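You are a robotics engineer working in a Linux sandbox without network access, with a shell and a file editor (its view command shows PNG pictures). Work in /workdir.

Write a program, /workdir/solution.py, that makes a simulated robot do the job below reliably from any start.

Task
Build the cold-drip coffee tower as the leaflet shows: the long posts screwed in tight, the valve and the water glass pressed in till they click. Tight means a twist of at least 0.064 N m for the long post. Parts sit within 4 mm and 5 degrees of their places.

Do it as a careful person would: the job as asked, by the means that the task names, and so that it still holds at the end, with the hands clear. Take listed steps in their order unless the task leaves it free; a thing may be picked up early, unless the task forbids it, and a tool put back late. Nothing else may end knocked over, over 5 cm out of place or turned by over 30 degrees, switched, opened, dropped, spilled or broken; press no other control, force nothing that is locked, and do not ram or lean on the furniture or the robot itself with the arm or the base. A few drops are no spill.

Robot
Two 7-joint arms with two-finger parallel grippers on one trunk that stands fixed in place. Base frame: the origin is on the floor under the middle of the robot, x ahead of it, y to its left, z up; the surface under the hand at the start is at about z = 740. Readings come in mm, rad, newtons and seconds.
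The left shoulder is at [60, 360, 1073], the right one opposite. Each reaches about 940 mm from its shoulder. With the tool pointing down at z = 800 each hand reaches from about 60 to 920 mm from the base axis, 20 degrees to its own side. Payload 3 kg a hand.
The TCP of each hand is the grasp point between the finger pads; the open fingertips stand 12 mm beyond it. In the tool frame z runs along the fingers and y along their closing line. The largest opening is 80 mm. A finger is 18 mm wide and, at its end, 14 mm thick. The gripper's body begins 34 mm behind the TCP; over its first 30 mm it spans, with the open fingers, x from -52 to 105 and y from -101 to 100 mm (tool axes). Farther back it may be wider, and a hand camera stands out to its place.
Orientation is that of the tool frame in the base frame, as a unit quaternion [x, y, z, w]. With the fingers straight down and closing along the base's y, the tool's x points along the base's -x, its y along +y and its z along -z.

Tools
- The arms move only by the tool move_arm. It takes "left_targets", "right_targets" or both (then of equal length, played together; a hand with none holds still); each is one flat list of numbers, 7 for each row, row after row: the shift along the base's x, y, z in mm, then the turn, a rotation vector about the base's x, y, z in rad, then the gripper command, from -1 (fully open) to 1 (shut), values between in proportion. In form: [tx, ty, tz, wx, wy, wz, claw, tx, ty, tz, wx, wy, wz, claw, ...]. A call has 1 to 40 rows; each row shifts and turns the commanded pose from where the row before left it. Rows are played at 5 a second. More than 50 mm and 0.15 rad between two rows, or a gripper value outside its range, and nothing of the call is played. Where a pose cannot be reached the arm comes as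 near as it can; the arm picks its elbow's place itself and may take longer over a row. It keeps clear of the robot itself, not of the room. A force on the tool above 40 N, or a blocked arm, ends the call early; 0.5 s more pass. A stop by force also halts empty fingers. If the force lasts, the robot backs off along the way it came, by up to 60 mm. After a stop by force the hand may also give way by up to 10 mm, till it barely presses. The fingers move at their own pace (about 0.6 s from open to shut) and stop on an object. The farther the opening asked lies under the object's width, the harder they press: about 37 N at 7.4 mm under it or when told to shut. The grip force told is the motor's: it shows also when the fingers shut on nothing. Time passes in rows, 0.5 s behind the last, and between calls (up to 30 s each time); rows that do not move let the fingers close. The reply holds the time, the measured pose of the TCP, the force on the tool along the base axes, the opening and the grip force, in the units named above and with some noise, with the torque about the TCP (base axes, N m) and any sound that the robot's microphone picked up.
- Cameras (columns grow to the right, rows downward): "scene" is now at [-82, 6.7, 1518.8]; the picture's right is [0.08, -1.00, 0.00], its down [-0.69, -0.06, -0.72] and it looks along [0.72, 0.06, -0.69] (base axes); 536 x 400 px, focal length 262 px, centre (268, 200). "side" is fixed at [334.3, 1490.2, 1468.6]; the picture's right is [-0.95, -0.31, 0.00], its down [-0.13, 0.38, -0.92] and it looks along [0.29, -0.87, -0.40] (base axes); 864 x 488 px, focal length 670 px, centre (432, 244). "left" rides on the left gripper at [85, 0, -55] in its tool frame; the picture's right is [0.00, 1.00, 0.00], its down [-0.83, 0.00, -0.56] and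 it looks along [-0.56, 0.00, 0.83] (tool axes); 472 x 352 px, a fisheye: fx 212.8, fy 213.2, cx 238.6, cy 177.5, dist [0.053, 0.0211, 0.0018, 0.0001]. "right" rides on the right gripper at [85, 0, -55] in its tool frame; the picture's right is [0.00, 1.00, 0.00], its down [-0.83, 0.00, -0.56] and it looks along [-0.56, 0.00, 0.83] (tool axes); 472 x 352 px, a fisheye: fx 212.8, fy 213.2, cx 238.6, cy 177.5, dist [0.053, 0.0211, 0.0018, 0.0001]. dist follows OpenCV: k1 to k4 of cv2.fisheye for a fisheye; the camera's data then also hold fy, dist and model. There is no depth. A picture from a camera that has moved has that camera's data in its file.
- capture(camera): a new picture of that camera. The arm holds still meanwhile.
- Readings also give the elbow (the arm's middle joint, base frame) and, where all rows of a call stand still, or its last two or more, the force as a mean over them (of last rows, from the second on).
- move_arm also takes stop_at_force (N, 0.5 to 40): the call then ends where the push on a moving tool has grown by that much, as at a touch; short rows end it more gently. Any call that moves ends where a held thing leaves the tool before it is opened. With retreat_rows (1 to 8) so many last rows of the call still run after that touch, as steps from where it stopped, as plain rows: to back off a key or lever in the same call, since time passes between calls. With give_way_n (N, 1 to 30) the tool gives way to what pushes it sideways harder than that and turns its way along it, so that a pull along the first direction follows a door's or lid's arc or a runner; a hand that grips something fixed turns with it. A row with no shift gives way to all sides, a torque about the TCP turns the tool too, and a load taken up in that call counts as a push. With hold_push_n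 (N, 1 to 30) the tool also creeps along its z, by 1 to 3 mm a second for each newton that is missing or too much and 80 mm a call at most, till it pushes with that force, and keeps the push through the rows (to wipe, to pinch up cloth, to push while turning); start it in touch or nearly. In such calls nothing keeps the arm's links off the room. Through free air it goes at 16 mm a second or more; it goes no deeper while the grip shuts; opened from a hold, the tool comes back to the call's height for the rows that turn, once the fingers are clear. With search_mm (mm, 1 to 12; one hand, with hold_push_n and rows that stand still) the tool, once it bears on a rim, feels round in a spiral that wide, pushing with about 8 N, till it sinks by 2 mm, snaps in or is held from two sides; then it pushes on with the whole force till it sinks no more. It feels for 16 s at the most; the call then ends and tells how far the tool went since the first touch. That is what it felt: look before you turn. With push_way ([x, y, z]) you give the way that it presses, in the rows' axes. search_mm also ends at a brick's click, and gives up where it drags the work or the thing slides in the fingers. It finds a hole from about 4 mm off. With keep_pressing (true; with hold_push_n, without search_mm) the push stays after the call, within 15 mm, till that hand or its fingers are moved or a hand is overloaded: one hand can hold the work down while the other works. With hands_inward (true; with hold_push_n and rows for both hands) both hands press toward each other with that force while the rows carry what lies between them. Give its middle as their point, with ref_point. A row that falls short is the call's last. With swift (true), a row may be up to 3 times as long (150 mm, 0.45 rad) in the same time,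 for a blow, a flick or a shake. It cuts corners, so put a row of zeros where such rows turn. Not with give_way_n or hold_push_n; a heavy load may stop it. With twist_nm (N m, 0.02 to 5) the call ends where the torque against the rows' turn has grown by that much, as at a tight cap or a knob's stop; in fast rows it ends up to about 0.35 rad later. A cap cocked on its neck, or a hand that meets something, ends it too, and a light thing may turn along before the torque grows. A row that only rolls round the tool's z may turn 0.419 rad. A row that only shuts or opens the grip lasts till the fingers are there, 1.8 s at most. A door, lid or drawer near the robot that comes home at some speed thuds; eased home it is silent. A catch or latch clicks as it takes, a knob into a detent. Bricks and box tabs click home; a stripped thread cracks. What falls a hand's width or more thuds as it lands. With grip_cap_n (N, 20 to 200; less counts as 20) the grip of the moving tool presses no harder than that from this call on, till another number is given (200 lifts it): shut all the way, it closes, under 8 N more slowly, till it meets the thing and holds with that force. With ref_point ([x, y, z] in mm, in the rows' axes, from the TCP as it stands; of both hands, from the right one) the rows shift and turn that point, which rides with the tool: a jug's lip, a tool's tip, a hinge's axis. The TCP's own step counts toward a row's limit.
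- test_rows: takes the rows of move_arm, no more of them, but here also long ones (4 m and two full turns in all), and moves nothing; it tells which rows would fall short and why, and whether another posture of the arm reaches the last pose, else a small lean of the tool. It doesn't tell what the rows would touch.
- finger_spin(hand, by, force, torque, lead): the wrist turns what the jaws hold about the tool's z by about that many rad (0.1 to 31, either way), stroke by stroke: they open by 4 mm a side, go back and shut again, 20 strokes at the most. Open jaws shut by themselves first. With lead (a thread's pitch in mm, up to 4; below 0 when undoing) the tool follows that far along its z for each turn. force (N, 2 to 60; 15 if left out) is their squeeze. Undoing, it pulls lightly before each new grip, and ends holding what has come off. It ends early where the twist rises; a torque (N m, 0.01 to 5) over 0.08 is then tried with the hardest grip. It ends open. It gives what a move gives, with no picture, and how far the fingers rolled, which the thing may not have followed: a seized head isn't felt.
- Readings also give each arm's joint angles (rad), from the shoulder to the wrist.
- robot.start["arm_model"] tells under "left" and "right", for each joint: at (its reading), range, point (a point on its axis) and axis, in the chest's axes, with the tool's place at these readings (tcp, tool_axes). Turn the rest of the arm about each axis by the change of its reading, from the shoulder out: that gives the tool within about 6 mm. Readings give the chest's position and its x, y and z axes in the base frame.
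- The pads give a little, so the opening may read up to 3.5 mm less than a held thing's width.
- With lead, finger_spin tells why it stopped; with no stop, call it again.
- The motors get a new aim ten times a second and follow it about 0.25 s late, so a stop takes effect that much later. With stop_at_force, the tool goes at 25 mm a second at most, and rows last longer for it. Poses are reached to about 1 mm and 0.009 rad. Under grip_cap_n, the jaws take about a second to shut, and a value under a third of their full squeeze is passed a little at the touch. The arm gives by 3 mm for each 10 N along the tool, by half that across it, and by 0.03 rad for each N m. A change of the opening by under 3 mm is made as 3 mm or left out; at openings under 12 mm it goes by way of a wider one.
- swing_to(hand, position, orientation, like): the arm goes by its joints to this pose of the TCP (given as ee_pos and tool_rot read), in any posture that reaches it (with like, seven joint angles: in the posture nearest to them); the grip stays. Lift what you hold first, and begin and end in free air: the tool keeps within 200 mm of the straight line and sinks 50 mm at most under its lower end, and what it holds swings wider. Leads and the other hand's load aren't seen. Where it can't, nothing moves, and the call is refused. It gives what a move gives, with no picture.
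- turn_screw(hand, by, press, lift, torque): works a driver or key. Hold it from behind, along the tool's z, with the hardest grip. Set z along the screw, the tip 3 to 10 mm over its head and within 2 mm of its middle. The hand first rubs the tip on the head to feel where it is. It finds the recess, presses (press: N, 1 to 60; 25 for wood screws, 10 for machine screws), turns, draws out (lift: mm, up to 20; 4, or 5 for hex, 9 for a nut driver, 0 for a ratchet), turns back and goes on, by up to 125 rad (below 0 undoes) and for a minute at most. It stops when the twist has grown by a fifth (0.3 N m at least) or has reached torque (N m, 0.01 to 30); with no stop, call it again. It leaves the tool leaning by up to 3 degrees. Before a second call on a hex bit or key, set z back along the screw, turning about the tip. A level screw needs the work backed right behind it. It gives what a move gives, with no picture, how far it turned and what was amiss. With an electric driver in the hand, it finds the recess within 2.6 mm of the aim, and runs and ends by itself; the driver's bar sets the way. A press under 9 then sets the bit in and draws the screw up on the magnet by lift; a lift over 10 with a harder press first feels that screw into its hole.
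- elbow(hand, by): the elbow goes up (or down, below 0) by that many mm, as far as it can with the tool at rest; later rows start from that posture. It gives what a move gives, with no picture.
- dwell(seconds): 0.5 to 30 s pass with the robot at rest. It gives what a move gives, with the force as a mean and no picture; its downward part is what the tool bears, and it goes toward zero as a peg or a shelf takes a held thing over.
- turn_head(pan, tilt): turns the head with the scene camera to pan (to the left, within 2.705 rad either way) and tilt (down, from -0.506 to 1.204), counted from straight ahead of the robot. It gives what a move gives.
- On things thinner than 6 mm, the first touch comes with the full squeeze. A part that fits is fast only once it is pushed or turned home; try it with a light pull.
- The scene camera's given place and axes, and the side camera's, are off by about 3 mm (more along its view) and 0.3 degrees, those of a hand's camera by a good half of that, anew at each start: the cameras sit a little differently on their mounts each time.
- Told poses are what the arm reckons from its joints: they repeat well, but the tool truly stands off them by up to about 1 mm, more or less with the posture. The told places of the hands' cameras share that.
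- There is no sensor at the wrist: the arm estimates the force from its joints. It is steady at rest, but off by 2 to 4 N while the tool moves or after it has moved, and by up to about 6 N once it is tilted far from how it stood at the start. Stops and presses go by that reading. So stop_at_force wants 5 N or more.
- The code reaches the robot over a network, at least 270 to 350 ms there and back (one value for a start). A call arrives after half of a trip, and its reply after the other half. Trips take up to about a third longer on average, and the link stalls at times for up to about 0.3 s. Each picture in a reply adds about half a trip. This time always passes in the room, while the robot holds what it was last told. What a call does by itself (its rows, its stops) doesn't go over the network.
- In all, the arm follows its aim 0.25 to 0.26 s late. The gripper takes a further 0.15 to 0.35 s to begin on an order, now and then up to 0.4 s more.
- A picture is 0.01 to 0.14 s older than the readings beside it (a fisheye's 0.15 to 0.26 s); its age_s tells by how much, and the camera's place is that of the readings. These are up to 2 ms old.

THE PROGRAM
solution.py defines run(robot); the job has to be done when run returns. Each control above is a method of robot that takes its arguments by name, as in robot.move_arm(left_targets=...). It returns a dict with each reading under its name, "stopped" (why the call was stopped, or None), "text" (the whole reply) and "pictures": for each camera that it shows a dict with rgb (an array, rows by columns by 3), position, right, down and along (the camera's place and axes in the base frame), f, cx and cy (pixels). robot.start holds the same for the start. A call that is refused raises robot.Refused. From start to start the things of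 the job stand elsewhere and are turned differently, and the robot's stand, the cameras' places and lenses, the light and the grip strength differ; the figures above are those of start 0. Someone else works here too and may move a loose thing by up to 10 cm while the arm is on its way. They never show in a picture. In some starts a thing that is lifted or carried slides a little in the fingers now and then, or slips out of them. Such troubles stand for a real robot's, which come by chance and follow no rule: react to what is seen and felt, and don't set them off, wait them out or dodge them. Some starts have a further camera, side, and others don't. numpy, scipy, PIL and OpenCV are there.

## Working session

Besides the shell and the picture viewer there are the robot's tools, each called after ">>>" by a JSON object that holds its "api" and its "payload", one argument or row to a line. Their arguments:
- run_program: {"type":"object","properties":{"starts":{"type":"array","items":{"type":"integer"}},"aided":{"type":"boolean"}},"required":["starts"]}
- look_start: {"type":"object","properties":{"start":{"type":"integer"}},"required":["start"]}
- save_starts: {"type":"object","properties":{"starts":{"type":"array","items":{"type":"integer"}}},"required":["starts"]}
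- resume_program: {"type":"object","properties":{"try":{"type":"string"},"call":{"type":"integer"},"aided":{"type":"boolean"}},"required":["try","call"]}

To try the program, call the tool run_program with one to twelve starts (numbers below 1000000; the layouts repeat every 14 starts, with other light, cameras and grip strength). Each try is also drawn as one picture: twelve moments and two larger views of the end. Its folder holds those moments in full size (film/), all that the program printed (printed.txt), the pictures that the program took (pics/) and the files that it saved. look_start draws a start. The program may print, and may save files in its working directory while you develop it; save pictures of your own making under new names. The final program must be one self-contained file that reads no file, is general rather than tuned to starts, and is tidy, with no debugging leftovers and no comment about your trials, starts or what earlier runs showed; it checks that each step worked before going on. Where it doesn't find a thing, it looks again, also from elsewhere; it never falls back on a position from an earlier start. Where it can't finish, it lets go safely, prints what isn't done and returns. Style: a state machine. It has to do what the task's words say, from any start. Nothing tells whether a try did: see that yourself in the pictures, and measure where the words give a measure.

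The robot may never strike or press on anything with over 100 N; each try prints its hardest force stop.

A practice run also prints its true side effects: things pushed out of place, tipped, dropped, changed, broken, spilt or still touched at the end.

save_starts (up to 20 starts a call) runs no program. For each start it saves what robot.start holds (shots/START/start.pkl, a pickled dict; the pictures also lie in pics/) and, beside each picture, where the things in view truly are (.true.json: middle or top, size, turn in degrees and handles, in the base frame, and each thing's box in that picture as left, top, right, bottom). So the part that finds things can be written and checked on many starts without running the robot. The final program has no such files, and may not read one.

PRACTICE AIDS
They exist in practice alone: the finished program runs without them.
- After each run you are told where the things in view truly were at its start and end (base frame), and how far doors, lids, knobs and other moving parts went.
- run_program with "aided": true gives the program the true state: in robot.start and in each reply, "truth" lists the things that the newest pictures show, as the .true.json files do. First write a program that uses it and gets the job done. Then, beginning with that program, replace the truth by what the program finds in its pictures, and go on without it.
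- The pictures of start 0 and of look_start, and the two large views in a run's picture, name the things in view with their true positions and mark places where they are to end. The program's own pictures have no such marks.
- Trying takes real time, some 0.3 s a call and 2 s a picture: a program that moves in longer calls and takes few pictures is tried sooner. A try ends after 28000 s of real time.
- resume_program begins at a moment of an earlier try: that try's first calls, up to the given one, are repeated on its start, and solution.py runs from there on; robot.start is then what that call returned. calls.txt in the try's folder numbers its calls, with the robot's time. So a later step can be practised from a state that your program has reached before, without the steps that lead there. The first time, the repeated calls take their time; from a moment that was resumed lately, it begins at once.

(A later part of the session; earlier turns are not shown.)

```bash
cd /workdir; cat src/s0*.py src/s1*.py src/s2*.py
```

```text
"""Builds the cold-drip coffee tower.

The hand cameras find the parts by fitting models of them to the pictures. A planner picks a grip that
suits both where a part lies and where it goes, and lays the part down in between if there is none.
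A state machine takes the leaflet's steps in turn and checks each before the next. Units: mm, rad, N.
"""
import math
from collections import Counter
from contextlib import suppress
from functools import cache, cached_property
from itertools import combinations, pairwise, product
from operator import itemgetter
from typing import NamedTuple

import cv2
import numpy as np
from numpy.linalg import inv, norm
from scipy.sparse.csgraph import dijkstra
from scipy.spatial.transform import Rotation

# ---------------------------------------------------------------------------------------------- geometry

X, Y, Z = np.eye(3)


def unit(v):
    v = np.asarray(v, float)
    return v / np.maximum(norm(v, axis=-1, keepdims=True), 1e-12)


def mul(R, v):
    return (R @ np.asarray(v, float)[..., None])[..., 0]


def turn(axis, angle):
    """Rotation matrices about one unit axis, for an array of angles."""
    k = np.array([[0, -axis[2], axis[1]], [axis[2], 0, -axis[0]], [-axis[1], axis[0], 0]])
    angle = np.asarray(angle, float)[..., None, None]
    return np.eye(3) + np.sin(angle) * k + (1 - np.cos(angle)) * (k @ k)


def spin(rotvec):
    return Rotation.from_rotvec(rotvec).as_matrix()


def rotvec(R):
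    return Rotation.from_matrix(R).as_rotvec()


def frame(p=(0, 0, 0), R=np.eye(3)):
    """4 x 4 poses from places and rotation matrices."""
    p, R = np.asarray(p, float), np.asarray(R, float)
    T = np.zeros(np.broadcast_shapes(p.shape[:-1], R.shape[:-2]) + (4, 4))
    T[..., :3, :3], T[..., :3, 3], T[..., 3, 3] = R, p, 1
    return T


def place(T, points):
    """Points (n, 3) given in the frames T (..., 4, 4), as (..., n, 3)."""
    return np.asarray(points) @ T[..., :3, :3].swapaxes(-1, -2) + T[..., None, :3, 3]


def axes(z, towards=X):
    """Rotation matrices with this z axis and the x axis as near to `towards` as it can be."""
    z = unit(z)
    y = unit(np.cross(z, np.asarray(towards, float) + [0, 1e-5, 2e-5]))
    return np.stack([np.cross(y, z), y, np.broadcast_to(z, y.shape)], -1)


def grid(*ranges):
    return np.stack(np.meshgrid(*ranges, indexing='ij'), -1).reshape(-1, len(ranges))


def span(low, high, step):
    return np.linspace(low, high, max(1, math.ceil(abs(high - low) / step - 1e-9)) + 1)


def angle_between(u, v):
    return np.arccos(np.clip((unit(u) * unit(v)).sum(-1), -1, 1))


def angle_about(axis, u, v):
    """The turn about an axis that takes u towards v."""
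    return np.arctan2(np.cross(u, v) @ axis, (u * v).sum(-1) - (u @ axis) * (v @ axis))


# ------------------------------------------------------------------------------------------------ shapes

WOOD, BIRCH, WALNUT, BRASS, GLASS, STEEL, WHITE, BLACK, FLOOR, CLOTH, GROUNDS, HOLE, INK = range(13)
FAMILY = np.array([WOOD, BIRCH, WALNUT, BRASS, GLASS, GLASS, GLASS, BLACK, FLOOR, CLOTH, BLACK, BLACK, GLASS])


class Round:
    """A solid of revolution about z. Its profile runs outward, up and inward through corners
    (radius, height, material of the face that follows). `lines` are thin rings drawn round it."""
    CELL, MARGIN = 0.5, 30

    def __init__(self, *profile, lines=()):
        self.a, self.lines = np.array(profile, float)[:, :2], lines
        self.b = np.roll(self.a, -1, 0)
        self.material = np.array([corner[2] for corner in profile])
        self.normal = unit((self.b - self.a)[:, ::-1] * [1, -1])
        self.faces = np.flatnonzero(self.a[:, 0] + self.b[:, 0] > 0)
        self.low, self.high = np.array([0, self.a[:, 1].min() - self.MARGIN]), self.a.max(0) + self.MARGIN

    @cached_property
    def table(self):
        """Signed distance and nearest material over a grid of radius and height."""
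        ranges = [np.arange(low, high + self.CELL, self.CELL) for low, high in zip(self.low, self.high)]
        q = grid(*ranges)[:, None] + 1e-4
        a, d = self.a[self.faces], (self.b - self.a)[self.faces]
        t = np.clip(((q - a) * d).sum(-1) / (d * d).sum(-1), 0, 1)
        gap = norm(q - a - t[..., None] * d, axis=-1)
        t = (q[..., 1] - a[:, 1]) / (d[:, 1] + 1e-9)
        inside = ((t > 0) & (t < 1) & (a[:, 0] + t * d[:, 0] > q[..., 0])).sum(1) % 2
        size = [len(r) for r in ranges]
        return (gap.min(1) * (1 - 2 * inside)).reshape(size), self.material[self.faces][gap.argmin(1)].reshape(size)

    def probe(self, P):
        """Signed distance and nearest material at the points P."""
        r, z = np.hypot(P[..., 0], P[..., 1]), P[..., 2]
        near_r, near_z = np.minimum(r, self.high[0]), np.clip(z, self.low[1], self.high[1])
        cell = (near_r / self.CELL + 0.5).astype(int), ((near_z - self.low[1]) / self.CELL + 0.5).astype(int)
        return self.table[0][cell] + np.hypot(r - near_r, z - near_z), self.table[1][cell]

    def surface(self, step):
        rings = []
        for a, b in zip(self.a[self.faces], self.b[self.faces]):
            for t in span(0, 1, step / norm(b - a))[:-1]:
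                r, z = a + t * (b - a)
                angle = span(0, 2 * np.pi, min(step / max(r, 0.1), 1))[:-1]
                rings.append(np.c_[r * np.cos(angle), r * np.sin(angle), np.full(len(angle), z)])
        return np.concatenate(rings)

    def edges(self, eye, step):
        """Outlines and borders of materials seen from eye, as rows of point, tangent, outward way, material."""
        rows, aside, bearing = [], math.hypot(eye[0], eye[1]), math.atan2(eye[1], eye[0])

        def radial(angle, r, z):
            return np.stack(np.broadcast_arrays(r * np.cos(angle), r * np.sin(angle), z), -1)

        for i in self.faces:
            (r, z), (nr, nz), along = self.a[i], self.normal[i], self.b[i] - self.a[i]
            if r > 0:
                angle = bearing + span(0, 2 * np.pi, min(step / r, 0.5))[:-1]
                P, before, after = radial(angle, r, z), radial(angle, *self.normal[i - 1]), radial(angle, nr, nz)
                sees_before, sees_after = (((eye - P) * n).sum(1) > 0 for n in (before, after))
                convex = self.normal[i - 1] @ along < -1e-6
                outline = (sees_before != sees_after) & convex
                border = sees_before & sees_after & (self.material[i - 1] != self.material[i])
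                way = np.where(outline[:, None], before + after, radial(angle, *along))
                material = np.where(sees_before, self.material[i - 1], self.material[i])
                rows.append(np.c_[P, radial(angle + np.pi / 2, 1, 0), way, material][outline | border])
            cos = (nr * r - nz * (eye[2] - z)) / (nr * aside) if nr > 0.01 and aside > 0 else 2
            if abs(cos) < 1:
                count = max(1, round(norm(along) / step))
                t = (np.arange(count) + 0.5) / count
                for angle in bearing + math.acos(cos) * np.array([-1, 1]):
                    same = np.r_[radial(angle, *along), radial(angle, nr, nz), self.material[i]]
                    rows.append(np.c_[radial(angle, r + t * along[0], z + t * along[1]), np.tile(same, (count, 1))])
        for r, z in self.lines:
            angle = bearing + span(-1, 1, 2 * step / r) * (aside > 2 * r)
            rows.append(np.c_[radial(angle, r, z), radial(angle + np.pi / 2, 1, 0), np.tile([*Z, INK], (len(angle), 1))])
        return np.concatenate(rows)


class Block:
    """A box between two corners. Only the rim of its top face is looked for."""

    def __init__(self, low, high, material=BLACK):
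        self.low, self.high, self.material = np.array(low, float), np.array(high, float), material

    def probe(self, P):
        q = np.abs(P - (self.low + self.high) / 2) - (self.high - self.low) / 2
        return norm(np.maximum(q, 0), axis=-1) + np.minimum(q.max(-1), 0), np.full(q.shape[:-1], self.material)

    def surface(self, step):
        ranges = [span(low, high, step) for low, high in zip(self.low, self.high)]
        return np.concatenate([grid(*[r[[0, -1]] if i == k else r for i, r in enumerate(ranges)]) for k in range(3)])

    def edges(self, eye, step):
        (x0, y0, _), (x1, y1, z) = self.low, self.high
        corners, rows = np.array([[x0, y0, z], [x1, y0, z], [x1, y1, z], [x0, y1, z]]), []
        for a, b in zip(corners, np.roll(corners, -1, 0)):
            t = span(0, 1, 2 * step / norm(b - a))[1:-1, None]
            same = np.r_[b - a, np.cross(unit(b - a), Z), self.material]
            rows.append(np.c_[a + t * (b - a), np.tile(same, (len(t), 1))])
        return np.concatenate(rows)


class Model:
    """A rigid body: a main solid and further ones at offsets. Its origin is the middle of its foot."""

    def __init__(self, main, *others):
        self.pieces = [(main, np.zeros(3))] + [(solid, np.array(at, float)) for solid, at in others]
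        self.rounds = [piece for piece in self.pieces if isinstance(piece[0], Round)]
        self.skins, self.templates = {}, {}
        points = self.surface(12)
        self.middle = (points.min(0) + points.max(0)) / 2 * (Z if isinstance(main, Round) else 1)
        self.radius = norm(points - self.middle, axis=1).max()

    def distance(self, P, pieces=None):
        return np.min([solid.probe(P - at)[0] for solid, at in pieces or self.pieces], 0)

    def material(self, P):
        gaps, materials = zip(*(solid.probe(P - at) for solid, at in self.pieces))
        return np.choose(np.argmin(gaps, 0), materials)

    def surface(self, step):
        if step not in self.skins:
            self.skins[step] = np.concatenate([solid.surface(step) + at for solid, at in self.pieces])
        return self.skins[step]

    def edges(self, eye, step):
        """Points, tangents, outward ways and inner materials of the edges that the body doesn't hide itself."""
        rows = np.concatenate([solid.edges(eye - at, step) + np.r_[at, [0] * 7] for solid, at in self.pieces])
        P, tangent = rows[:, :3], unit(rows[:, 3:6])
        back = unit(eye - P)
        out = unit(np.cross(tangent, back))
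        out *= np.sign((out * rows[:, 6:9]).sum(1))[:, None]
        ticks = np.geomspace(2.5, min(2 * self.radius, 150), 24)
        gaps = self.distance((P + 0.8 * out * (rows[:, 9:] != INK))[:, None] + ticks[:, None] * back[:, None])
        seen = (gaps.min(1) > -0.3) & (gaps[:, 1:] + gaps[:, :-1] > np.diff(ticks) - 1.5).all(1)
        return P[seen], tangent[seen], out[seen], rows[seen, 9].astype(int)

    def template(self, degrees):
        """How the main solid looks from this far off its axis, on the side of x: points about the middle
        and their materials, first within the outline and then as many just outside it."""
        if degrees not in self.templates:
            solid, cell, count = self.pieces[0][0], max(self.radius / 28, 1), 90
            view = turn(Y, math.radians(degrees))
            ticks, depths = np.arange(-36, 37) * cell, span(self.radius, -self.radius, 1)
            P = (grid(ticks, ticks, depths) @ view.T).reshape(len(ticks) ** 2, -1, 3)
            gap, material = solid.probe(P + self.middle)
            hit, nearest = gap.min(1) < 0.2, gap.min(1)
            first = np.arange(len(P)), np.where(hit, (gap < 0.2).argmax(1), gap.argmin(1))
            rng = np.random.default_rng(0)
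            shown = material[first][hit]
            rarity = np.bincount(shown)[shown] ** -0.4
            inner = rng.choice(np.flatnonzero(hit), count, p=rarity / rarity.sum())
            outer = rng.choice(np.flatnonzero((nearest > cell) & (nearest < 3 * cell + 3)), count)
            chosen = np.r_[inner, outer]
            self.templates[degrees] = P[first][chosen], material[first][chosen]
        return self.templates[degrees]


def ring(outer, inner, height, material):
    return Round((inner, 0, material), (outer, 0, material), (outer, height, material), (inner, height, HOLE))


def holder(outer, inner, height):
    return Round((0, -1, WOOD), (outer, -1, WOOD), (outer, height, WOOD), (inner, height, HOLE), (inner, 0.5, HOLE),
                 (0, 0.5, HOLE))


def spot(radius):
    """The dark mouth of a hole."""
    return Round((0, -0.2, HOLE), (radius, -0.2, HOLE), (radius, 0, HOLE), (0, 0, HOLE))


def circle_of_three(z, start=0.0):
    return [np.array([62 * math.cos(a), 62 * math.sin(a), z]) for a in start + np.arange(3) * 2 * np.pi / 3]


def post(stud_radius, stud, metal, length):
    return Model(Round((0, 0, metal), (stud_radius, 0, metal), (stud_radius, stud, BRASS), (7.2, stud, BRASS),
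                       (7.2, length - 13.4, BRASS), (3.35, length - 13.4, STEEL), (3.35, length - 3, STEEL),
                       (2.1, length, STEEL), (0, length, STEEL)))


BASE = Model(Round((0, 0, WALNUT), (80, 0, WALNUT), (80, 18.1, WALNUT), (30.2, 18.1, HOLE), (30.2, 11.2, WOOD),
                   (0, 11.2, WOOD)), *[(spot(4.95), at) for at in circle_of_three(18.1)])
CUP_SHELF = Model(ring(75.7, 26.05, 11.2, WALNUT), *[(spot(3.9), at) for at in circle_of_three(11.2)],
                  *[(ring(9.9, 4.7, 10.6, BRASS), at) for at in circle_of_three(11.2, np.pi / 3)])
TOP_SHELF = Model(Round((8.7, 0, WALNUT), (75.7, 0, WALNUT), (75.7, 11.2, WALNUT), (19, 11.2, BRASS), (19, 24.1, BRASS),
                        (8.7, 24.1, HOLE)), *[(spot(4), at) for at in circle_of_three(11.2)])
LONG_POST, SHORT_POST = post(5, 11.2, STEEL, 136), post(4, 15.8, BRASS, 88)
FLASK = Model(Round((0, 0, GLASS), (26, 0, GLASS), (29, 2.5, GLASS), (29, 28.9, WHITE), (29, 37.5, GLASS),
                    (29, 44.3, GLASS), (19.8, 59, GLASS), (19.8, 72.1, GLASS), (17.1, 72.1, GLASS), (17.1, 59, GLASS),
                    (26.5, 44, GLASS), (26.5, 4, GLASS), (0, 4, GLASS)))
CUP = Model(Round((0, 0, GLASS), (4.1, 0, GLASS), (4.3, 9, GLASS), (25, 20.6, GLASS), (25, 46.1, GLASS),
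                  (29.4, 46.1, GLASS), (29.4, 50.1, GLASS), (25, 50.1, GLASS), (25, 66, GLASS), (22.3, 66, GLASS),
                  (22.3, 49.2, GROUNDS), (0, 49.2, GROUNDS)))
SCREEN = Model(Round((0, 0, STEEL), (20.4, 0, STEEL), (20.4, 2.8, STEEL), (3, 2.8, STEEL), (3, 19.3, STEEL),
                     (6.45, 19.3, STEEL), (6.45, 34, STEEL), (0, 34, STEEL)))
VALVE = Model(Round((0, 0, STEEL), (1.7, 0, STEEL), (2.5, 10, STEEL), (8.3, 15.5, STEEL), (8.3, 40, BLACK),
                    (14.8, 40, BLACK), (14.8, 55.8, BLACK), (5.8, 55.8, BLACK), (5.8, 44, BLACK), (0, 44, BLACK)))
WATER_GLASS = Model(Round((0, 0, BRASS), (3.7, 0, BRASS), (5.6, 3, BRASS), (5.6, 10.9, GLASS), (24, 19.7, GLASS),
                          (29, 32.4, GLASS), (29, 79, GLASS), (26.5, 79, GLASS), (26.5, 33, GLASS), (22, 22, GLASS),
                          (0, 14, GLASS), lines=[(29, z) for z in (40, 50, 60, 70)]))
LID = Model(Round((0, 0, WALNUT), (23.8, 0, WALNUT), (23.8, 6.7, WALNUT), (29.4, 6.7, WALNUT), (29.4, 11.2, WALNUT),
                  (8, 14.2, BRASS), (8, 29, BRASS), (0, 29, BRASS)))


class Thing:
    """A model at a pose."""

    def __init__(self, name, model, T=None):
        self.name, self.model, self.T = name, model, T

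    @cached_property
    def middle(self):
        return place(self.T, [self.model.middle])[0]

    @cached_property
    def top(self):
        return place(self.T, self.model.surface(12))[:, 2].max()

    @property
    def axis(self):
        return self.T[:3, 2]

    def at(self, T):
        return Thing(self.name, self.model, T)

    def distance(self, P):
        return self.model.distance((P - self.T[:3, 3]) @ self.T[:3, :3])


TABLE_Z = 740.0
TABLE = Model(Block((0, -596, -40), (700, 596, 0), WOOD))
LEAFLET, LEAFLET_LEAN = Model(Block((0, -207, -6), (303, 207, 0), WHITE)), turn(Y, math.radians(-61))
POST_SEATS = {LONG_POST: [(-80, y, 11.5) for y in (-15, 45, 105)], SHORT_POST: [(x, -90, 11.5) for x in (-12, 43, 98)]}
SHELF_SEATS = {CUP_SHELF: (40, 49, 22), TOP_SHELF: (55, -47, 22)}


def board(shelf, *holders):
    """A board with two slats, on which a shelf lies at first, and with holders for other parts."""
    slats = [(Block((-30, y - 4, -12), (30, y + 4, 0), WOOD), SHELF_SEATS[shelf]) for y in (-45, 45)]
    return Model(Block((-140, -135, 0), (140, 135, 10), BIRCH), *slats, *holders)


POST_BOARD = board(CUP_SHELF, *[(holder(12, 5.5, 12.5), (x, y, 10)) for x, y, _ in POST_SEATS[LONG_POST]],
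                   *[(holder(12, 5, 17.5), (x, y, 10)) for x, y, _ in POST_SEATS[SHORT_POST]])
GLASS_BOARD = board(TOP_SHELF, (holder(33.3, 25.8, 48.2), (-90, 5, 10)), (holder(15.5, 8.5, 40), (-10, 97, 10)),
                    (holder(12.4, 6.2, 12.7), (85, 90, 10)))

LONG_POSTS, SHORT_POSTS = ([f'{kind} post {k}' for k in (1, 2, 3)] for kind in ('long', 'short'))
# A long post's thread: its length, its pitch, the turn through which it surely runs free, and the twist when tight.
THREAD, PITCH, FREE_RUN, TIGHT = 5.0, 1.25, 21.5, 0.13


class Step(NamedTuple):
    """A part's seat in the frame of the base, the parts that take it, how deep it goes into them, how far off it
    may be and still go in, and whether it has to be pressed till it clicks."""
    seat: np.ndarray
    supports: list
    depth: float
    play: float
    clicks: bool = False


STEPS = {'flask': Step(frame(11.2 * Z), ['base'], 7, 2),
         **{name: Step(frame(at), ['base'], 11.2, 0.6) for name, at in zip(LONG_POSTS, circle_of_three(6.9))},
         'cup shelf': Step(frame(129.5 * Z), LONG_POSTS, 13.4, 1.3),
         'grounds cup': Step(frame(94.6 * Z), ['cup shelf'], 30, 2),
         'drip screen': Step(frame(143.8 * Z), ['grounds cup'], 17, 1.6),
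         **{name: Step(frame(at), ['cup shelf'], 15.8, 0.7)
            for name, at in zip(SHORT_POSTS, circle_of_three(135.5, np.pi / 3))},
         'top shelf': Step(frame(210.2 * Z, turn(Z, np.pi / 3)), SHORT_POSTS, 13.4, 1.3),
         'valve': Step(frame(194.4 * Z), ['top shelf'], 31, 2, clicks=True),
         'water glass': Step(frame(239.2 * Z), ['valve'], 11, 1.5, clicks=True),
         'lid': Step(frame(311.4 * Z), ['water glass'], 6.7, 2)}

# The hand, in the tool's frame: its widest opening, the one under which it is empty, and its pads' corners in x and z.
FULL_GAP, SHUT_GAP, PAD = 80.0, 1.5, np.array([[-9, -5], [9, 12]])


def hand_blocks(gap):
    blocks = [Block((-21, -102, -112), (21, 102, -34)), Block((-52, -17, -79), (-20, 17, -42))]
    for inner, outer, low, high in ((0, 14, -5, 12), (1, 21, -14, -5), (4, 27, -34, -14)):
        blocks += [Block((-9, gap / 2 + inner, low), (9, gap / 2 + outer, high)),
                   Block((-9, -gap / 2 - outer, low), (9, -gap / 2 - inner, high))]
    return blocks
```

```bash
cd /workdir; cat src/s3*.py
```

```text
# ------------------------------------------------------------------------------------------------ vision

# Each material's look as a mix of (share, brightness, warmth, greenness, and the spread of these three),
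# all as logarithms against the table top's colour.
COLOURS = {
    WOOD: [(0.90, -0.07, 0.73, 0.109, 0.21, 0.09, 0.018), (0.10, 0.22, 0.40, 0.065, 0.17, 0.14, 0.023)],
    BIRCH: [(0.89, 0.11, 0.43, 0.101, 0.18, 0.07, 0.018), (0.11, -0.34, 0.49, 0.099, 0.34, 0.08, 0.018)],
    WALNUT: [(0.50, -0.73, 0.74, 0.009, 0.16, 0.11, 0.020), (0.34, -0.98, 0.95, 0.041, 0.19, 0.09, 0.026),
             (0.16, -0.28, 0.39, 0.001, 0.23, 0.14, 0.030)],
    BRASS: [(0.52, -0.93, 1.73, 0.387, 0.19, 0.13, 0.046), (0.30, -0.71, 1.37, 0.301, 0.27, 0.13, 0.050),
            (0.18, -0.31, 1.00, 0.240, 0.34, 0.17, 0.049)],
    GLASS: [(0.60, -0.09, 0.13, 0.098, 0.19, 0.08, 0.022), (0.40, -0.24, 0.23, 0.092, 0.17, 0.09, 0.021)],
    STEEL: [(0.57, -0.24, 0.24, 0.055, 0.23, 0.09, 0.018), (0.27, 0.31, 0.07, 0.043, 0.26, 0.09, 0.018),
            (0.15, -0.41, 0.49, 0.076, 0.17, 0.08, 0.019)],
    WHITE: [(1.00, 0.27, 0.18, 0.060, 0.21, 0.09, 0.018)],
    BLACK: [(0.65, -1.41, 0.18, 0.015, 0.41, 0.13, 0.028), (0.35, -1.89, 0.33, -0.016, 0.26, 0.19, 0.046)],
    FLOOR: [(0.76, -0.15, 0.56, 0.047, 0.26, 0.11, 0.018), (0.24, -1.12, 0.15, 0.048, 0.46, 0.56, 0.055)],
    CLOTH: [(0.64, -0.46, 0.51, -0.088, 0.47, 0.14, 0.056), (0.36, -0.98, 1.05, -0.335, 0.44, 0.24, 0.118)],
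    GROUNDS: [(1.00, -1.70, 0.51, -0.056, 0.20, 0.09, 0.033)],
    HOLE: [(0.64, -2.18, 0.51, -0.078, 0.20, 0.24, 0.057), (0.36, -1.58, 1.06, 0.036, 0.21, 0.16, 0.071)],
    INK: [(1.00, -0.60, -0.10, 0.030, 0.30, 0.20, 0.040)],
}
FAR = 1e4


def told_pose(picture):
    return frame(picture['position'], spin(rotvec(np.c_[picture['right'], picture['down'], picture['along']])))


class Eye:
    """One hand's camera: its lens, its colour balance, its told place on the tool and the correction of that."""

    def __init__(self, picture, tool):
        self.mount = inv(tool) @ told_pose(picture)
        self.focal, self.centre = np.array([picture['f'], picture['fy']]), np.array([picture['cx'], picture['cy']])
        self.dist, self.size = np.array(picture['dist']), np.array(picture['rgb'].shape[1::-1])
        self.fix, self.table_colour, self.hands = np.eye(4), np.array([0.66, 0.46, 0.27]), {}
        self.shape = tuple(self.size[::-1] // 2)
        xy = (grid(np.arange(self.shape[0]), np.arange(self.shape[1]))[:, ::-1] * 2 + 0.5 - self.centre) / self.focal
        angles = np.linspace(0, 1.6, 200)
        angle = np.interp(norm(xy, axis=1), self.bend(angles), angles)
        self.rays = np.c_[unit(xy) * np.sin(angle)[:, None], np.cos(angle)]
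        self.rim = angle > 1.06

    def bend(self, angle):
        k, a = self.dist, angle * angle
        return angle * (1 + a * (k[0] + a * (k[1] + a * (k[2] + a * k[3]))))

    def project(self, P):
        """Pixels and distances of points given in the camera's frame."""
        aside = np.maximum(np.hypot(P[..., 0], P[..., 1]), 1e-9)
        scale = self.bend(np.arctan2(aside, P[..., 2])) / aside
        return self.centre + self.focal * P[..., :2] * scale[..., None], np.hypot(aside, P[..., 2])

    def hand_depth(self, gap):
        """Distance to the own hand along each ray; nought outside the lens's circle."""
        gap = round(gap)
        if gap not in self.hands:
            T = self.mount @ self.fix
            rays, depth = self.rays @ T[:3, :3].T + 1e-9, np.where(self.rim, 0, FAR)
            for block in hand_blocks(gap):
                a, b = (block.low - 2.5 - T[:3, 3]) / rays, (block.high + 2.5 - T[:3, 3]) / rays
                enter, leave = np.minimum(a, b).max(1), np.maximum(a, b).min(1)
                depth = np.where((enter < leave) & (enter > 0), np.minimum(depth, enter), depth)
            self.hands[gap] = depth
        return self.hands[gap]


class View:
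    """A picture of a hand's camera. `held` is what the hand carried at the time."""

    def __init__(self, picture, eye, gap):
        self.eye, self.gap, self.rgb, self.traced, self.held = eye, gap, picture['rgb'], {}, []
        self.told = told_pose(picture)
        self.tool = self.told @ inv(eye.mount)

    @property
    def T(self):
        return self.told @ self.eye.fix

    @cached_property
    def tone(self):
        """Brightness, warmth and greenness of each pixel."""
        r, g, b = np.log(self.rgb / (255 * self.eye.table_colour) * [1.3, 1, 0.6] + 0.08).transpose(2, 0, 1)
        return np.stack([(r + g + b) / 3, r - b, g - (r + b) / 2], -1).astype(np.float32)

    @cached_property
    def materials(self):
        """For each material, how far each pixel looks like it rather than like anything else (0 to 1)."""
        tone = cv2.GaussianBlur(self.tone, (0, 0), 0.7).transpose(2, 0, 1).copy()
        like = np.zeros((len(COLOURS),) + tone.shape[1:], np.float32)
        for material, mix in COLOURS.items():
            for share, *numbers in mix:
                off = sum(((tone[k] - numbers[k]) / numbers[k + 3]) ** 2 for k in range(3))
                like[material] += share / math.prod(numbers[3:]) * (1 + off / 8) ** -5.5
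        usual = like.mean(0) + 0.15 * (like[WOOD] + like[BIRCH] + like[FLOOR]) + 0.01
        return like / (like + usual)

    def project(self, P):
        T = self.T
        return self.eye.project((P - T[:3, 3]) @ T[:3, :3])

    def pixel(self, uv, stride=1):
        """Row and column indices for these pixels."""
        col, row = (np.clip(uv[..., k] + 0.5, 0, self.eye.size[k] - 1).astype(int) // stride for k in range(2))
        return row, col

    def trace(self, thing):
        """The rays that meet the thing's round pieces, at what distance and on what material."""
        local, known = inv(thing.T) @ self.T, self.traced.get(thing.name)
        if known is None or np.abs(known[0] - local).max() > 1 or np.abs(known[0] - local)[:, :3].max() > 0.02:
            model, start = thing.model, local[:3, 3]
            rays, towards = self.eye.rays @ local[:3, :3].T, model.middle - start
            along = rays @ towards
            half = model.radius ** 2 - towards @ towards + along ** 2
            live = np.flatnonzero((half > 0) & (along > -model.radius))
            reached, end = np.maximum(along - np.sqrt(np.abs(half)), 5), along + np.sqrt(np.abs(half))
            met = np.zeros(len(rays), bool)
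            for _ in range(40 if model.rounds else 0):
                gap = model.distance(start + rays[live] * reached[live, None], model.rounds)
                reached[live] += np.maximum(gap, 0.6)
                met[live[gap < 0.4]] = True
                live = live[(gap >= 0.4) & (reached[live] < end[live])]
            material = model.material(start + rays[met] * reached[met, None])
            known = self.traced[thing.name] = local, np.flatnonzero(met), reached[met], material
        return known[1:]

    def cover(self, things):
        """Half-size pictures of the distance to the hand or the nearest of these things, and of what it is made."""
        depth = self.eye.hand_depth(self.gap).copy()
        family = np.zeros(len(depth), np.uint8)
        for thing in things + self.held:
            rays, distance, material = self.trace(thing)
            nearer = distance < depth[rays]
            depth[rays[nearer]], family[rays[nearer]] = distance[nearer], FAMILY[material[nearer]]
        depth = depth.reshape(self.eye.shape).astype(np.float32)
        depth[[0, -1]] = depth[:, [0, -1]] = 0
        return cv2.erode(depth, np.ones((3, 3))), cv2.dilate(family.reshape(self.eye.shape), np.ones((3, 3)))

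    def sight(self, P, cover, material=None):
        """Pixels of these points, and whether each is in sight and not in front of more of that material."""
        uv, distance = self.project(P)
        cell = self.pixel(uv, 2)
        seen = cover[0][cell] > distance - 4
        if material is not None:
            seen &= (cover[0][cell] == FAR) | (cover[1][cell] != FAMILY[material])
        return uv, seen

    def match(self, P, material, cover):
        """For sets of points (..., n, 3) whose first half should show a material and whose second half should not:
        each half's agreement, and the share of it that tells, as (2, ..., 2)."""
        uv, seen = self.sight(P, cover, material)
        agree = (2 * self.materials[(material,) + self.pixel(uv)] - 1) * seen
        halves = seen.shape[:-1] + (2, -1)
        return np.array([agree.reshape(halves).mean(-1) * [1, -1], seen.reshape(halves).mean(-1)])

    def measure(self, thing, reach, cover):
        """Seeks the thing's edges within `reach` pixels. Gives for each its point, its outward way, how far out
        it was found (mm), pixels per mm, how clear it was (0 to 1) and its material."""
        T = thing.T
        eye = (inv(T) @ self.T)[:3, 3]
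        step = max(3 * norm(eye - thing.model.middle) / self.eye.focal[0], 1.5)
        P, tangent, out, material = thing.model.edges(eye, step)
        P, tangent, out = place(T, P), tangent @ T[:3, :3].T, out @ T[:3, :3].T
        uv, seen = self.sight(P, cover)
        P, tangent, out, material, uv = P[seen], tangent[seen], out[seen], material[seen], uv[seen]
        if not len(P):
            return np.zeros((0, 10))
        along = unit(self.project(P + 0.3 * tangent)[0] - uv)
        across = along[:, ::-1] * [1, -1]
        scale = ((self.project(P + 0.3 * out)[0] - uv) * across).sum(1) / 0.3
        across, scale = across * np.sign(scale)[:, None], np.abs(scale)
        ticks = np.arange(-2 * reach - 6, 2 * reach + 7) / 2
        lines = uv[:, None] + ticks[:, None] * across[:, None]
        tone = sum(cv2.remap(self.tone, (lines + side * along[:, None]).astype(np.float32), None, cv2.INTER_CUBIC)
                   for side in (-0.7, 0.7)) / 2
        tone = tone * [1, 1, 1.5] * np.exp(0.5 * tone[..., :1])
        slope = norm(tone[:, 6:-4] + tone[:, 7:-3] - tone[:, 4:-6] - tone[:, 3:-7], axis=-1) / 2
        inside = self.materials[(material[:, None],) + self.pixel(lines)]
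        drop = (inside[:, :-12] + inside[:, 2:-10] - inside[:, 10:-2] - inside[:, 12:]) / 2
        drawn = material == INK
        slope[drawn], drop[drawn] = np.maximum((tone[:, :-10] + tone[:, 10:] - 2 * tone[:, 5:-5])[drawn] @ [1, 1, 0], 0), 0.5
        peak = (slope[:, 1:-1] >= slope[:, :-2]) & (slope[:, 1:-1] > slope[:, 2:])
        clear = peak * slope[:, 1:-1] / (slope[:, 1:-1] + 0.12) * np.clip(0.3 + drop, 0.05, 1)
        best = (clear * np.exp(-(ticks[6:-6] / reach) ** 2)).argmax(1)
        rows = np.arange(len(P))
        a, b, c = (slope[rows, best + k] for k in range(3))
        offset = ticks[6 + best] + np.clip((a - c) / np.minimum(a - 2 * b + c, -1e-6), -1, 1) / 4
        return np.c_[P, out, offset / scale, scale, clear[rows, best], material]


def twist(step, about):
    """The rigid motion for a shift (first three) and a turn about a point (last three)."""
    R = spin(step[3:])
    return frame(about + step[:3] - R @ about, R)


def edge_terms(edges, about, reach):
    """Linear terms of a rigid motion about a point, the misfits and the weights, for measured edges."""
    P, out, offset, scale, clear = edges[:, :3], edges[:, 3:6], *edges[:, 6:9].T
    weight = clear * scale ** 2 / (1 + (offset * scale / (0.25 * reach)) ** 2) ** 2
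    return np.c_[out, np.cross(P - about, out)], offset, weight


def fit(thing, views, others, spread, reaches=(6, 4, 3, 2, 2), along=()):
    """Moves a thing, and `along` with it, onto their edges in the views. `spread` is how far it may be off: along
    and about its own axes. Gives the thing at its new pose and the share of the edges that were found there."""
    group, motion, moved = [thing, *along], np.eye(4), np.zeros(6)
    sights = [(member, view, view.cover(others + [t for t in group if t is not member])) for member in group for view in views]
    prior, basis = np.diag(0.6 / np.square(spread)), np.kron(np.eye(2), thing.T[:3, :3])
    for reach in reaches:
        edges = np.concatenate([view.measure(member.at(motion @ member.T), reach, cover) for member, view, cover in sights])
        for _ in range(3):
            middle = place(motion, [thing.middle])[0]
            J, offset, weight = edge_terms(edges, middle, reach)
            J = J @ basis
            step = np.linalg.solve(J.T * weight @ J + prior, J.T @ (weight * offset) - prior @ moved)
            moved += step
            edges[:, 6] -= J @ step
            motion = twist(basis @ step, middle) @ motion
    found = np.minimum(edges[:, 8] / 0.35, 1) * np.exp(-(edges[:, 6] * edges[:, 7]) ** 2 / 1.5)
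    weight = (np.bincount(edges[:, 9].astype(int)) + 10.0)[edges[:, 9].astype(int)] ** -0.5
    return thing.at(motion @ thing.T), found @ weight / (weight.sum() + 1)


def rate(model, middles, ups, views, covers):
    """How well a round model with these middles and axes matches the views' colours (1 at best)."""
    total = np.zeros((2, len(middles), 2))
    for view, cover in zip(views, covers):
        back = view.T[:3, 3] - middles
        slant = np.round(np.degrees(angle_between(back, ups)) / 10).astype(int) * 10
        kinds, which = np.unique(slant, return_inverse=True)
        P, material = (np.array(rows)[which] for rows in zip(*map(model.template, kinds)))
        nearness = (250 / np.maximum(norm(back, axis=1, keepdims=True), 150)) ** 2
        total += nearness * view.match(place(frame(middles, axes(ups, back)), P), material, cover)
    return total[0] / (total[1] + 0.2) @ [0.6, 0.4]


def best_views(point, views, things, count):
    """The nearest views that have this point in sight, and their covers."""
    around = point + 25 * np.r_[np.eye(3), -np.eye(3)[:2]]
    views = [view for view in views if view.sight(around, view.cover([]))[1].mean() > 0.5]
    views = sorted(views, key=lambda view: norm(view.T[:3, 3] - point))[:count]
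    return views, [view.cover(things) for view in views]


def share_of(material, points, views, things, blur=5):
    """How far the views show this material at these points, where no known thing accounts for it."""
    total, sight = np.zeros(len(points)), np.zeros(len(points))
    for view in views:
        uv, seen = view.sight(points, view.cover(things), material)
        weight = seen * (300 / np.maximum(norm(points - view.T[:3, 3], axis=1), 200)) ** 2
        total += weight * cv2.blur(view.materials[material], (blur, blur))[view.pixel(uv)]
        sight += weight
    return total / (sight + 0.4)


def peaks(points, score, count, apart):
    spots, score = [], score.copy()
    while len(spots) < count and score.max() > 0.15:
        spots.append(points[score.argmax()])
        score[norm((points - spots[-1])[:, :2], axis=1) < apart] = 0
    return spots


def foot(model, ups):
    """How far a round model reaches below its middle when its axis points these ways."""
    r, z = model.pieces[0][0].a.T
    return (r * np.hypot(ups[:, :1], ups[:, 1:2]) - (z - model.middle[2]) * ups[:, 2:]).max(1)


def climb(model, middles, ups, views, covers, flat):
    """Improves guesses at a round model's middle and axis by the views' colours. Gives the best unlike poses.
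    `flat` keeps the guesses' height and axis."""
    rng, freedom = np.random.default_rng(0), np.array([[[1, 1, 0]], [[0, 0, 0]]]) if flat else 1
    for noise, count in ((5, 12), (4, 9), (3, 7), (2, 5), (1.2, 4), (0, 3)):
        middles[:, 2] = np.maximum(middles[:, 2], TABLE_Z - 1 + foot(model, ups))
        score, kept = rate(model, middles, ups, views, covers), []
        least = score.max() - 0.12 - 0.05 * noise
        while len(kept) < count and score.max() > least:
            kept.append(score.argmax())
            score[(ups @ ups[kept[-1]] > 0.88) & (norm(middles - middles[kept[-1]], axis=1) < 0.5 * model.radius)] = -9
        again = np.repeat(kept, 30 if noise else 1)
        shake = rng.normal(size=(2, len(again), 3)) * noise * freedom * (np.arange(len(again)) % 30 > 0)[:, None]
        middles, ups = middles[again] + shake[0], unit(ups[again] + shake[1] * 1.5 / model.radius)
    return frame(middles - ups * model.middle[2], axes(ups))


def guesses(model, spot, height=None):
    """Middles and axes for a round model that stands or lies near a spot, or stands at a known height there."""
    rng, large = np.random.default_rng(0), model.radius > 75
    if height is not None:
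        shifts = grid(span(-56, 56, 8), span(-56, 56, 8), [TABLE_Z + height + model.middle[2] - spot[2]])
        return spot + shifts, np.tile(Z, (len(shifts), 1))
    ups = unit(rng.normal(size=(400 if large else 1000, 3)))
    ups[:300 if large else 120], ups[-40:] = Z, -Z
    ups[:, 2] = np.abs(ups[:, 2]) if large else ups[:, 2]
    middles = spot + model.radius * (0.25 * rng.normal(size=ups.shape) + 0.3 * ups * rng.normal(size=(len(ups), 1)))
    if spot[2] < TABLE_Z + 100:
        middles[:, 2] = TABLE_Z + foot(model, ups) + rng.choice([0, 0, 5, 10, 10, 22, 22 if large else 2, 34], len(ups))
    return middles, ups


def turn_to_holes(thing, views, covers):
    """Turns a disc about its axis till its holes and sockets lie where the views show them."""
    if len(thing.model.pieces) == 1:
        return thing
    marks = np.array([at + [0, 0, solid.a[:, 1].max()] for solid, at in thing.model.pieces[1:]])
    poses = thing.T @ frame(R=turn(Z, np.radians(np.arange(0, 120, 2))))
    score = np.zeros(len(poses))
    for view, cover in zip(views, covers):
        uv, seen = view.sight(place(poses, marks), cover)
        look = np.stack([-cv2.blur(view.tone[..., 0], (3, 3)), 2 * cv2.blur(view.materials[BRASS], (9, 9))])
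        look = look[((np.arange(len(marks)) >= 3).astype(int),) + view.pixel(uv)]
        if seen.any():
            score += ((look - np.median(look[seen])) * seen).sum(1)
    return thing.at(poses[score.argmax()])


LOOSE, FLAT = (8, 8, 8, 0.2, 0.2, 0.1), (6, 6, 0.01, 1e-4, 1e-4, 0.1)
SURE, CERTAIN = 0.4, 0.6


def quality(thing, found, views, covers):
    """How sure it is that the thing is there: by its colours and by its edges."""
    return (rate(thing.model, thing.middle[None], thing.axis[None], views, covers)[0] + found) / 2


def polish(thing, sureness, views, covers, others, tries):
    """Shakes a doubtful pose and fits it anew, to get it out of a false fit. Gives the best, and how sure that is."""
    rng = np.random.default_rng(0)
    for attempt in range(tries):
        if sureness > CERTAIN:
            break
        shake = twist(rng.normal(size=6) * np.repeat([2.5, 0.06 * (1 + attempt % 4)], 3), thing.middle)
        rival, found = fit(thing.at(shake @ thing.T), views, others, LOOSE, (4, 3, 2, 2))
        thing, sureness = max((thing, sureness), (rival, quality(rival, found, views, covers)), key=itemgetter(1))
    return thing, sureness


def best_pose(thing, middles, ups, views, others, flat=False):
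    """The thing in the pose that suits the views best, starting from these guesses, and how sure that is."""
    near, covers = best_views(middles.mean(0), views, others, 6)
    poses = climb(thing.model, middles, ups, near, covers, flat) if near else []
    fitted = [fit(turn_to_holes(thing.at(T), near, covers), near, others, FLAT if flat else LOOSE) for T in poses]
    thing, sureness = max([(t, quality(t, found, near, covers)) for t, found in fitted] + [(thing, 0)], key=itemgetter(1))
    if flat or sureness < SURE - 0.05:
        return thing, sureness
    return polish(thing, sureness, near, covers, others, 4 + 24 // len(near))


def fit_held(thing, view, downs):
    """Finds a held thing anew, also where it has turned, slid or swung between the fingers. `downs` are the ways,
    in the tool's frame, in which its weight pulled at the last look and pulls now."""
    model, covers, spread = thing.model, [view.cover([])], np.array([0.7, 0.5, 0.7, 0.005, 0.012, 0.01])
    rng, held = np.random.default_rng(0), inv(view.tool) @ thing.T
    slides, blends, swings = rng.uniform([-14, 0, -0.15], [42, 1, 1], (2000, 3)).T * (np.arange(2000) > 0)
    down = unit((np.c_[blends, 1 - blends] @ downs) * [1, 0, 1])
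    swings *= np.clip(angle_about(Y, place(held, [model.middle]), down), -1, 1) * (np.arange(2000) % 2)
    poses = frame(slides[:, None] * down, turn(Y, swings)) @ held
    pads = [grid(span(*PAD[:, 0], 3), [side * view.gap / 2], span(*PAD[:, 1], 2.5)) for side in (-1, 1)]
    pinched = np.abs(np.mean([model.distance(place(inv(poses), pad)).min(1) for pad in pads], 0) + 0.8) < 1.8
    poses = view.tool @ poses[pinched]
    fitted, middles = [fit(thing, [view], [], spread)], place(poses, [model.middle])[:, 0]
    if len(model.pieces) > 1:
        fitted = [max(fitted[0], fit(turn_to_holes(fitted[0][0], [view], covers), [view], [], spread), key=itemgetter(1))]
    score = rate(model, middles, poses[:, :3, 2], [view], covers) if len(poses) else np.array([-9.0])
    while len(fitted) < 7 and score.max() > -9:
        best = score.argmax()
        fitted.append(fit(thing.at(poses[best]), [view], [], 1.5 * spread))
        score[norm(middles - middles[best], axis=1) + 30 * norm(poses[:, :3, 2] - poses[best, :3, 2], axis=1) < 3] = -9
    rated = np.array([quality(*pair, [view], covers) for pair in fitted])
    note('  held', rated, [round(float(norm(t.middle - thing.middle)), 1) for t, _ in fitted], pinched[0]) if rated.max() > rated[0] + 0.025 or not pinched[0] else None  # DEBUG
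    best = np.argmax(np.r_[max(rated[0] + 0.04, SURE - 0.04) if pinched[0] else -9, rated[1:]])
    return fitted[best][0], rated[best]


def slide(model, start, scatter, views, others):
    """Shifts and turns a block on the table, about `scatter` from a start, to where its top matches the views."""
    block, rng, covers = model.pieces[0][0], np.random.default_rng(0), [view.cover(others) for view in views]
    rim = block.edges(None, (block.high - block.low).sum() / 80)
    best, spread = start, np.array(scatter, float)
    for _ in range(7):
        band = np.clip(spread[0] / 2, 6, 50)
        points = np.concatenate([rim[:, :3] + rim[:, 6:9] * band * k for k in (-1.5, -0.5, 0.5, 1.5)])
        steps = rng.normal(size=(200, 3)) * spread * (np.arange(200) > 0)[:, None]
        poses = frame(best[:3, 3] + np.c_[steps[:, :2], np.zeros(200)], turn(Z, steps[:, 2]) @ best[:3, :3])
        P = place(poses, points)
        total = sum(view.match(P, np.array(block.material), cover) for view, cover in zip(views, covers))
        score = (total[0] / (total[1] + 0.5)).mean(-1)
        best, spread = poses[score.argmax()], spread * 0.55
    return best, score.max()


def balance(views):
    """Takes the table top's colour, in the views of one camera, as that camera's measure for all colours."""
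    colours = []
    for view in views:
        x, y, _ = view.tool[:3, 3]
        uv, seen = view.sight(grid(span(x - 150, x + 250, 8), span(y - 300, y + 300, 8), [TABLE_Z]), view.cover([]))
        colours.append(view.rgb[view.pixel(uv[seen])] + 1.0)
    colours = np.concatenate(colours)
    colours = colours[colours[:, 1] > np.percentile(colours[:, 1], 35)]
    warmth = colours[:, 0] / colours[:, 2]
    views[0].eye.table_colour = np.median(colours[warmth > np.percentile(warmth, 60)], 0) / 255


def calibrate(views, things, others):
    """Fits the place of one camera on its hand, together with things that lie flat at known heights."""
    eye, things, size = views[0].eye, list(things), 6 + 3 * len(things)
    prior, moved = np.diag(0.6 / np.square([2, 2, 2] + [0.004] * 3 + [8, 8, 0.1] * len(things))), np.zeros(size)
    for reach in (7, 5, 4, 3, 2, 2):
        normal, right = prior.copy(), -prior @ moved
        for view in views:
            for k, thing in enumerate(things):
                if norm(thing.middle - view.T[:3, 3]) < 450:
                    edges = view.measure(thing, reach, view.cover([t for t in others if t.name != thing.name]))
                    own, offset, weight = edge_terms(edges, thing.middle, reach)
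                    J = np.zeros((len(edges), size))
                    J[:, :6] = -edge_terms(edges, view.T[:3, 3], reach)[0] @ np.kron(np.eye(2), view.T[:3, :3])
                    J[:, 6 + 3 * k:9 + 3 * k] = own[:, [0, 1, 5]]
                    normal, right = normal + 0.1 * J.T * weight @ J, right + 0.1 * J.T @ (weight * offset)
        step = np.linalg.solve(normal, right)
        moved += step
        eye.fix = eye.fix @ twist(step[:6], np.zeros(3))
        things = [thing.at(twist(np.array([x, y, 0, 0, 0, yaw]), thing.middle) @ thing.T)
                  for thing, (x, y, yaw) in zip(things, step[6:].reshape(-1, 3))]
    eye.hands.clear()
```

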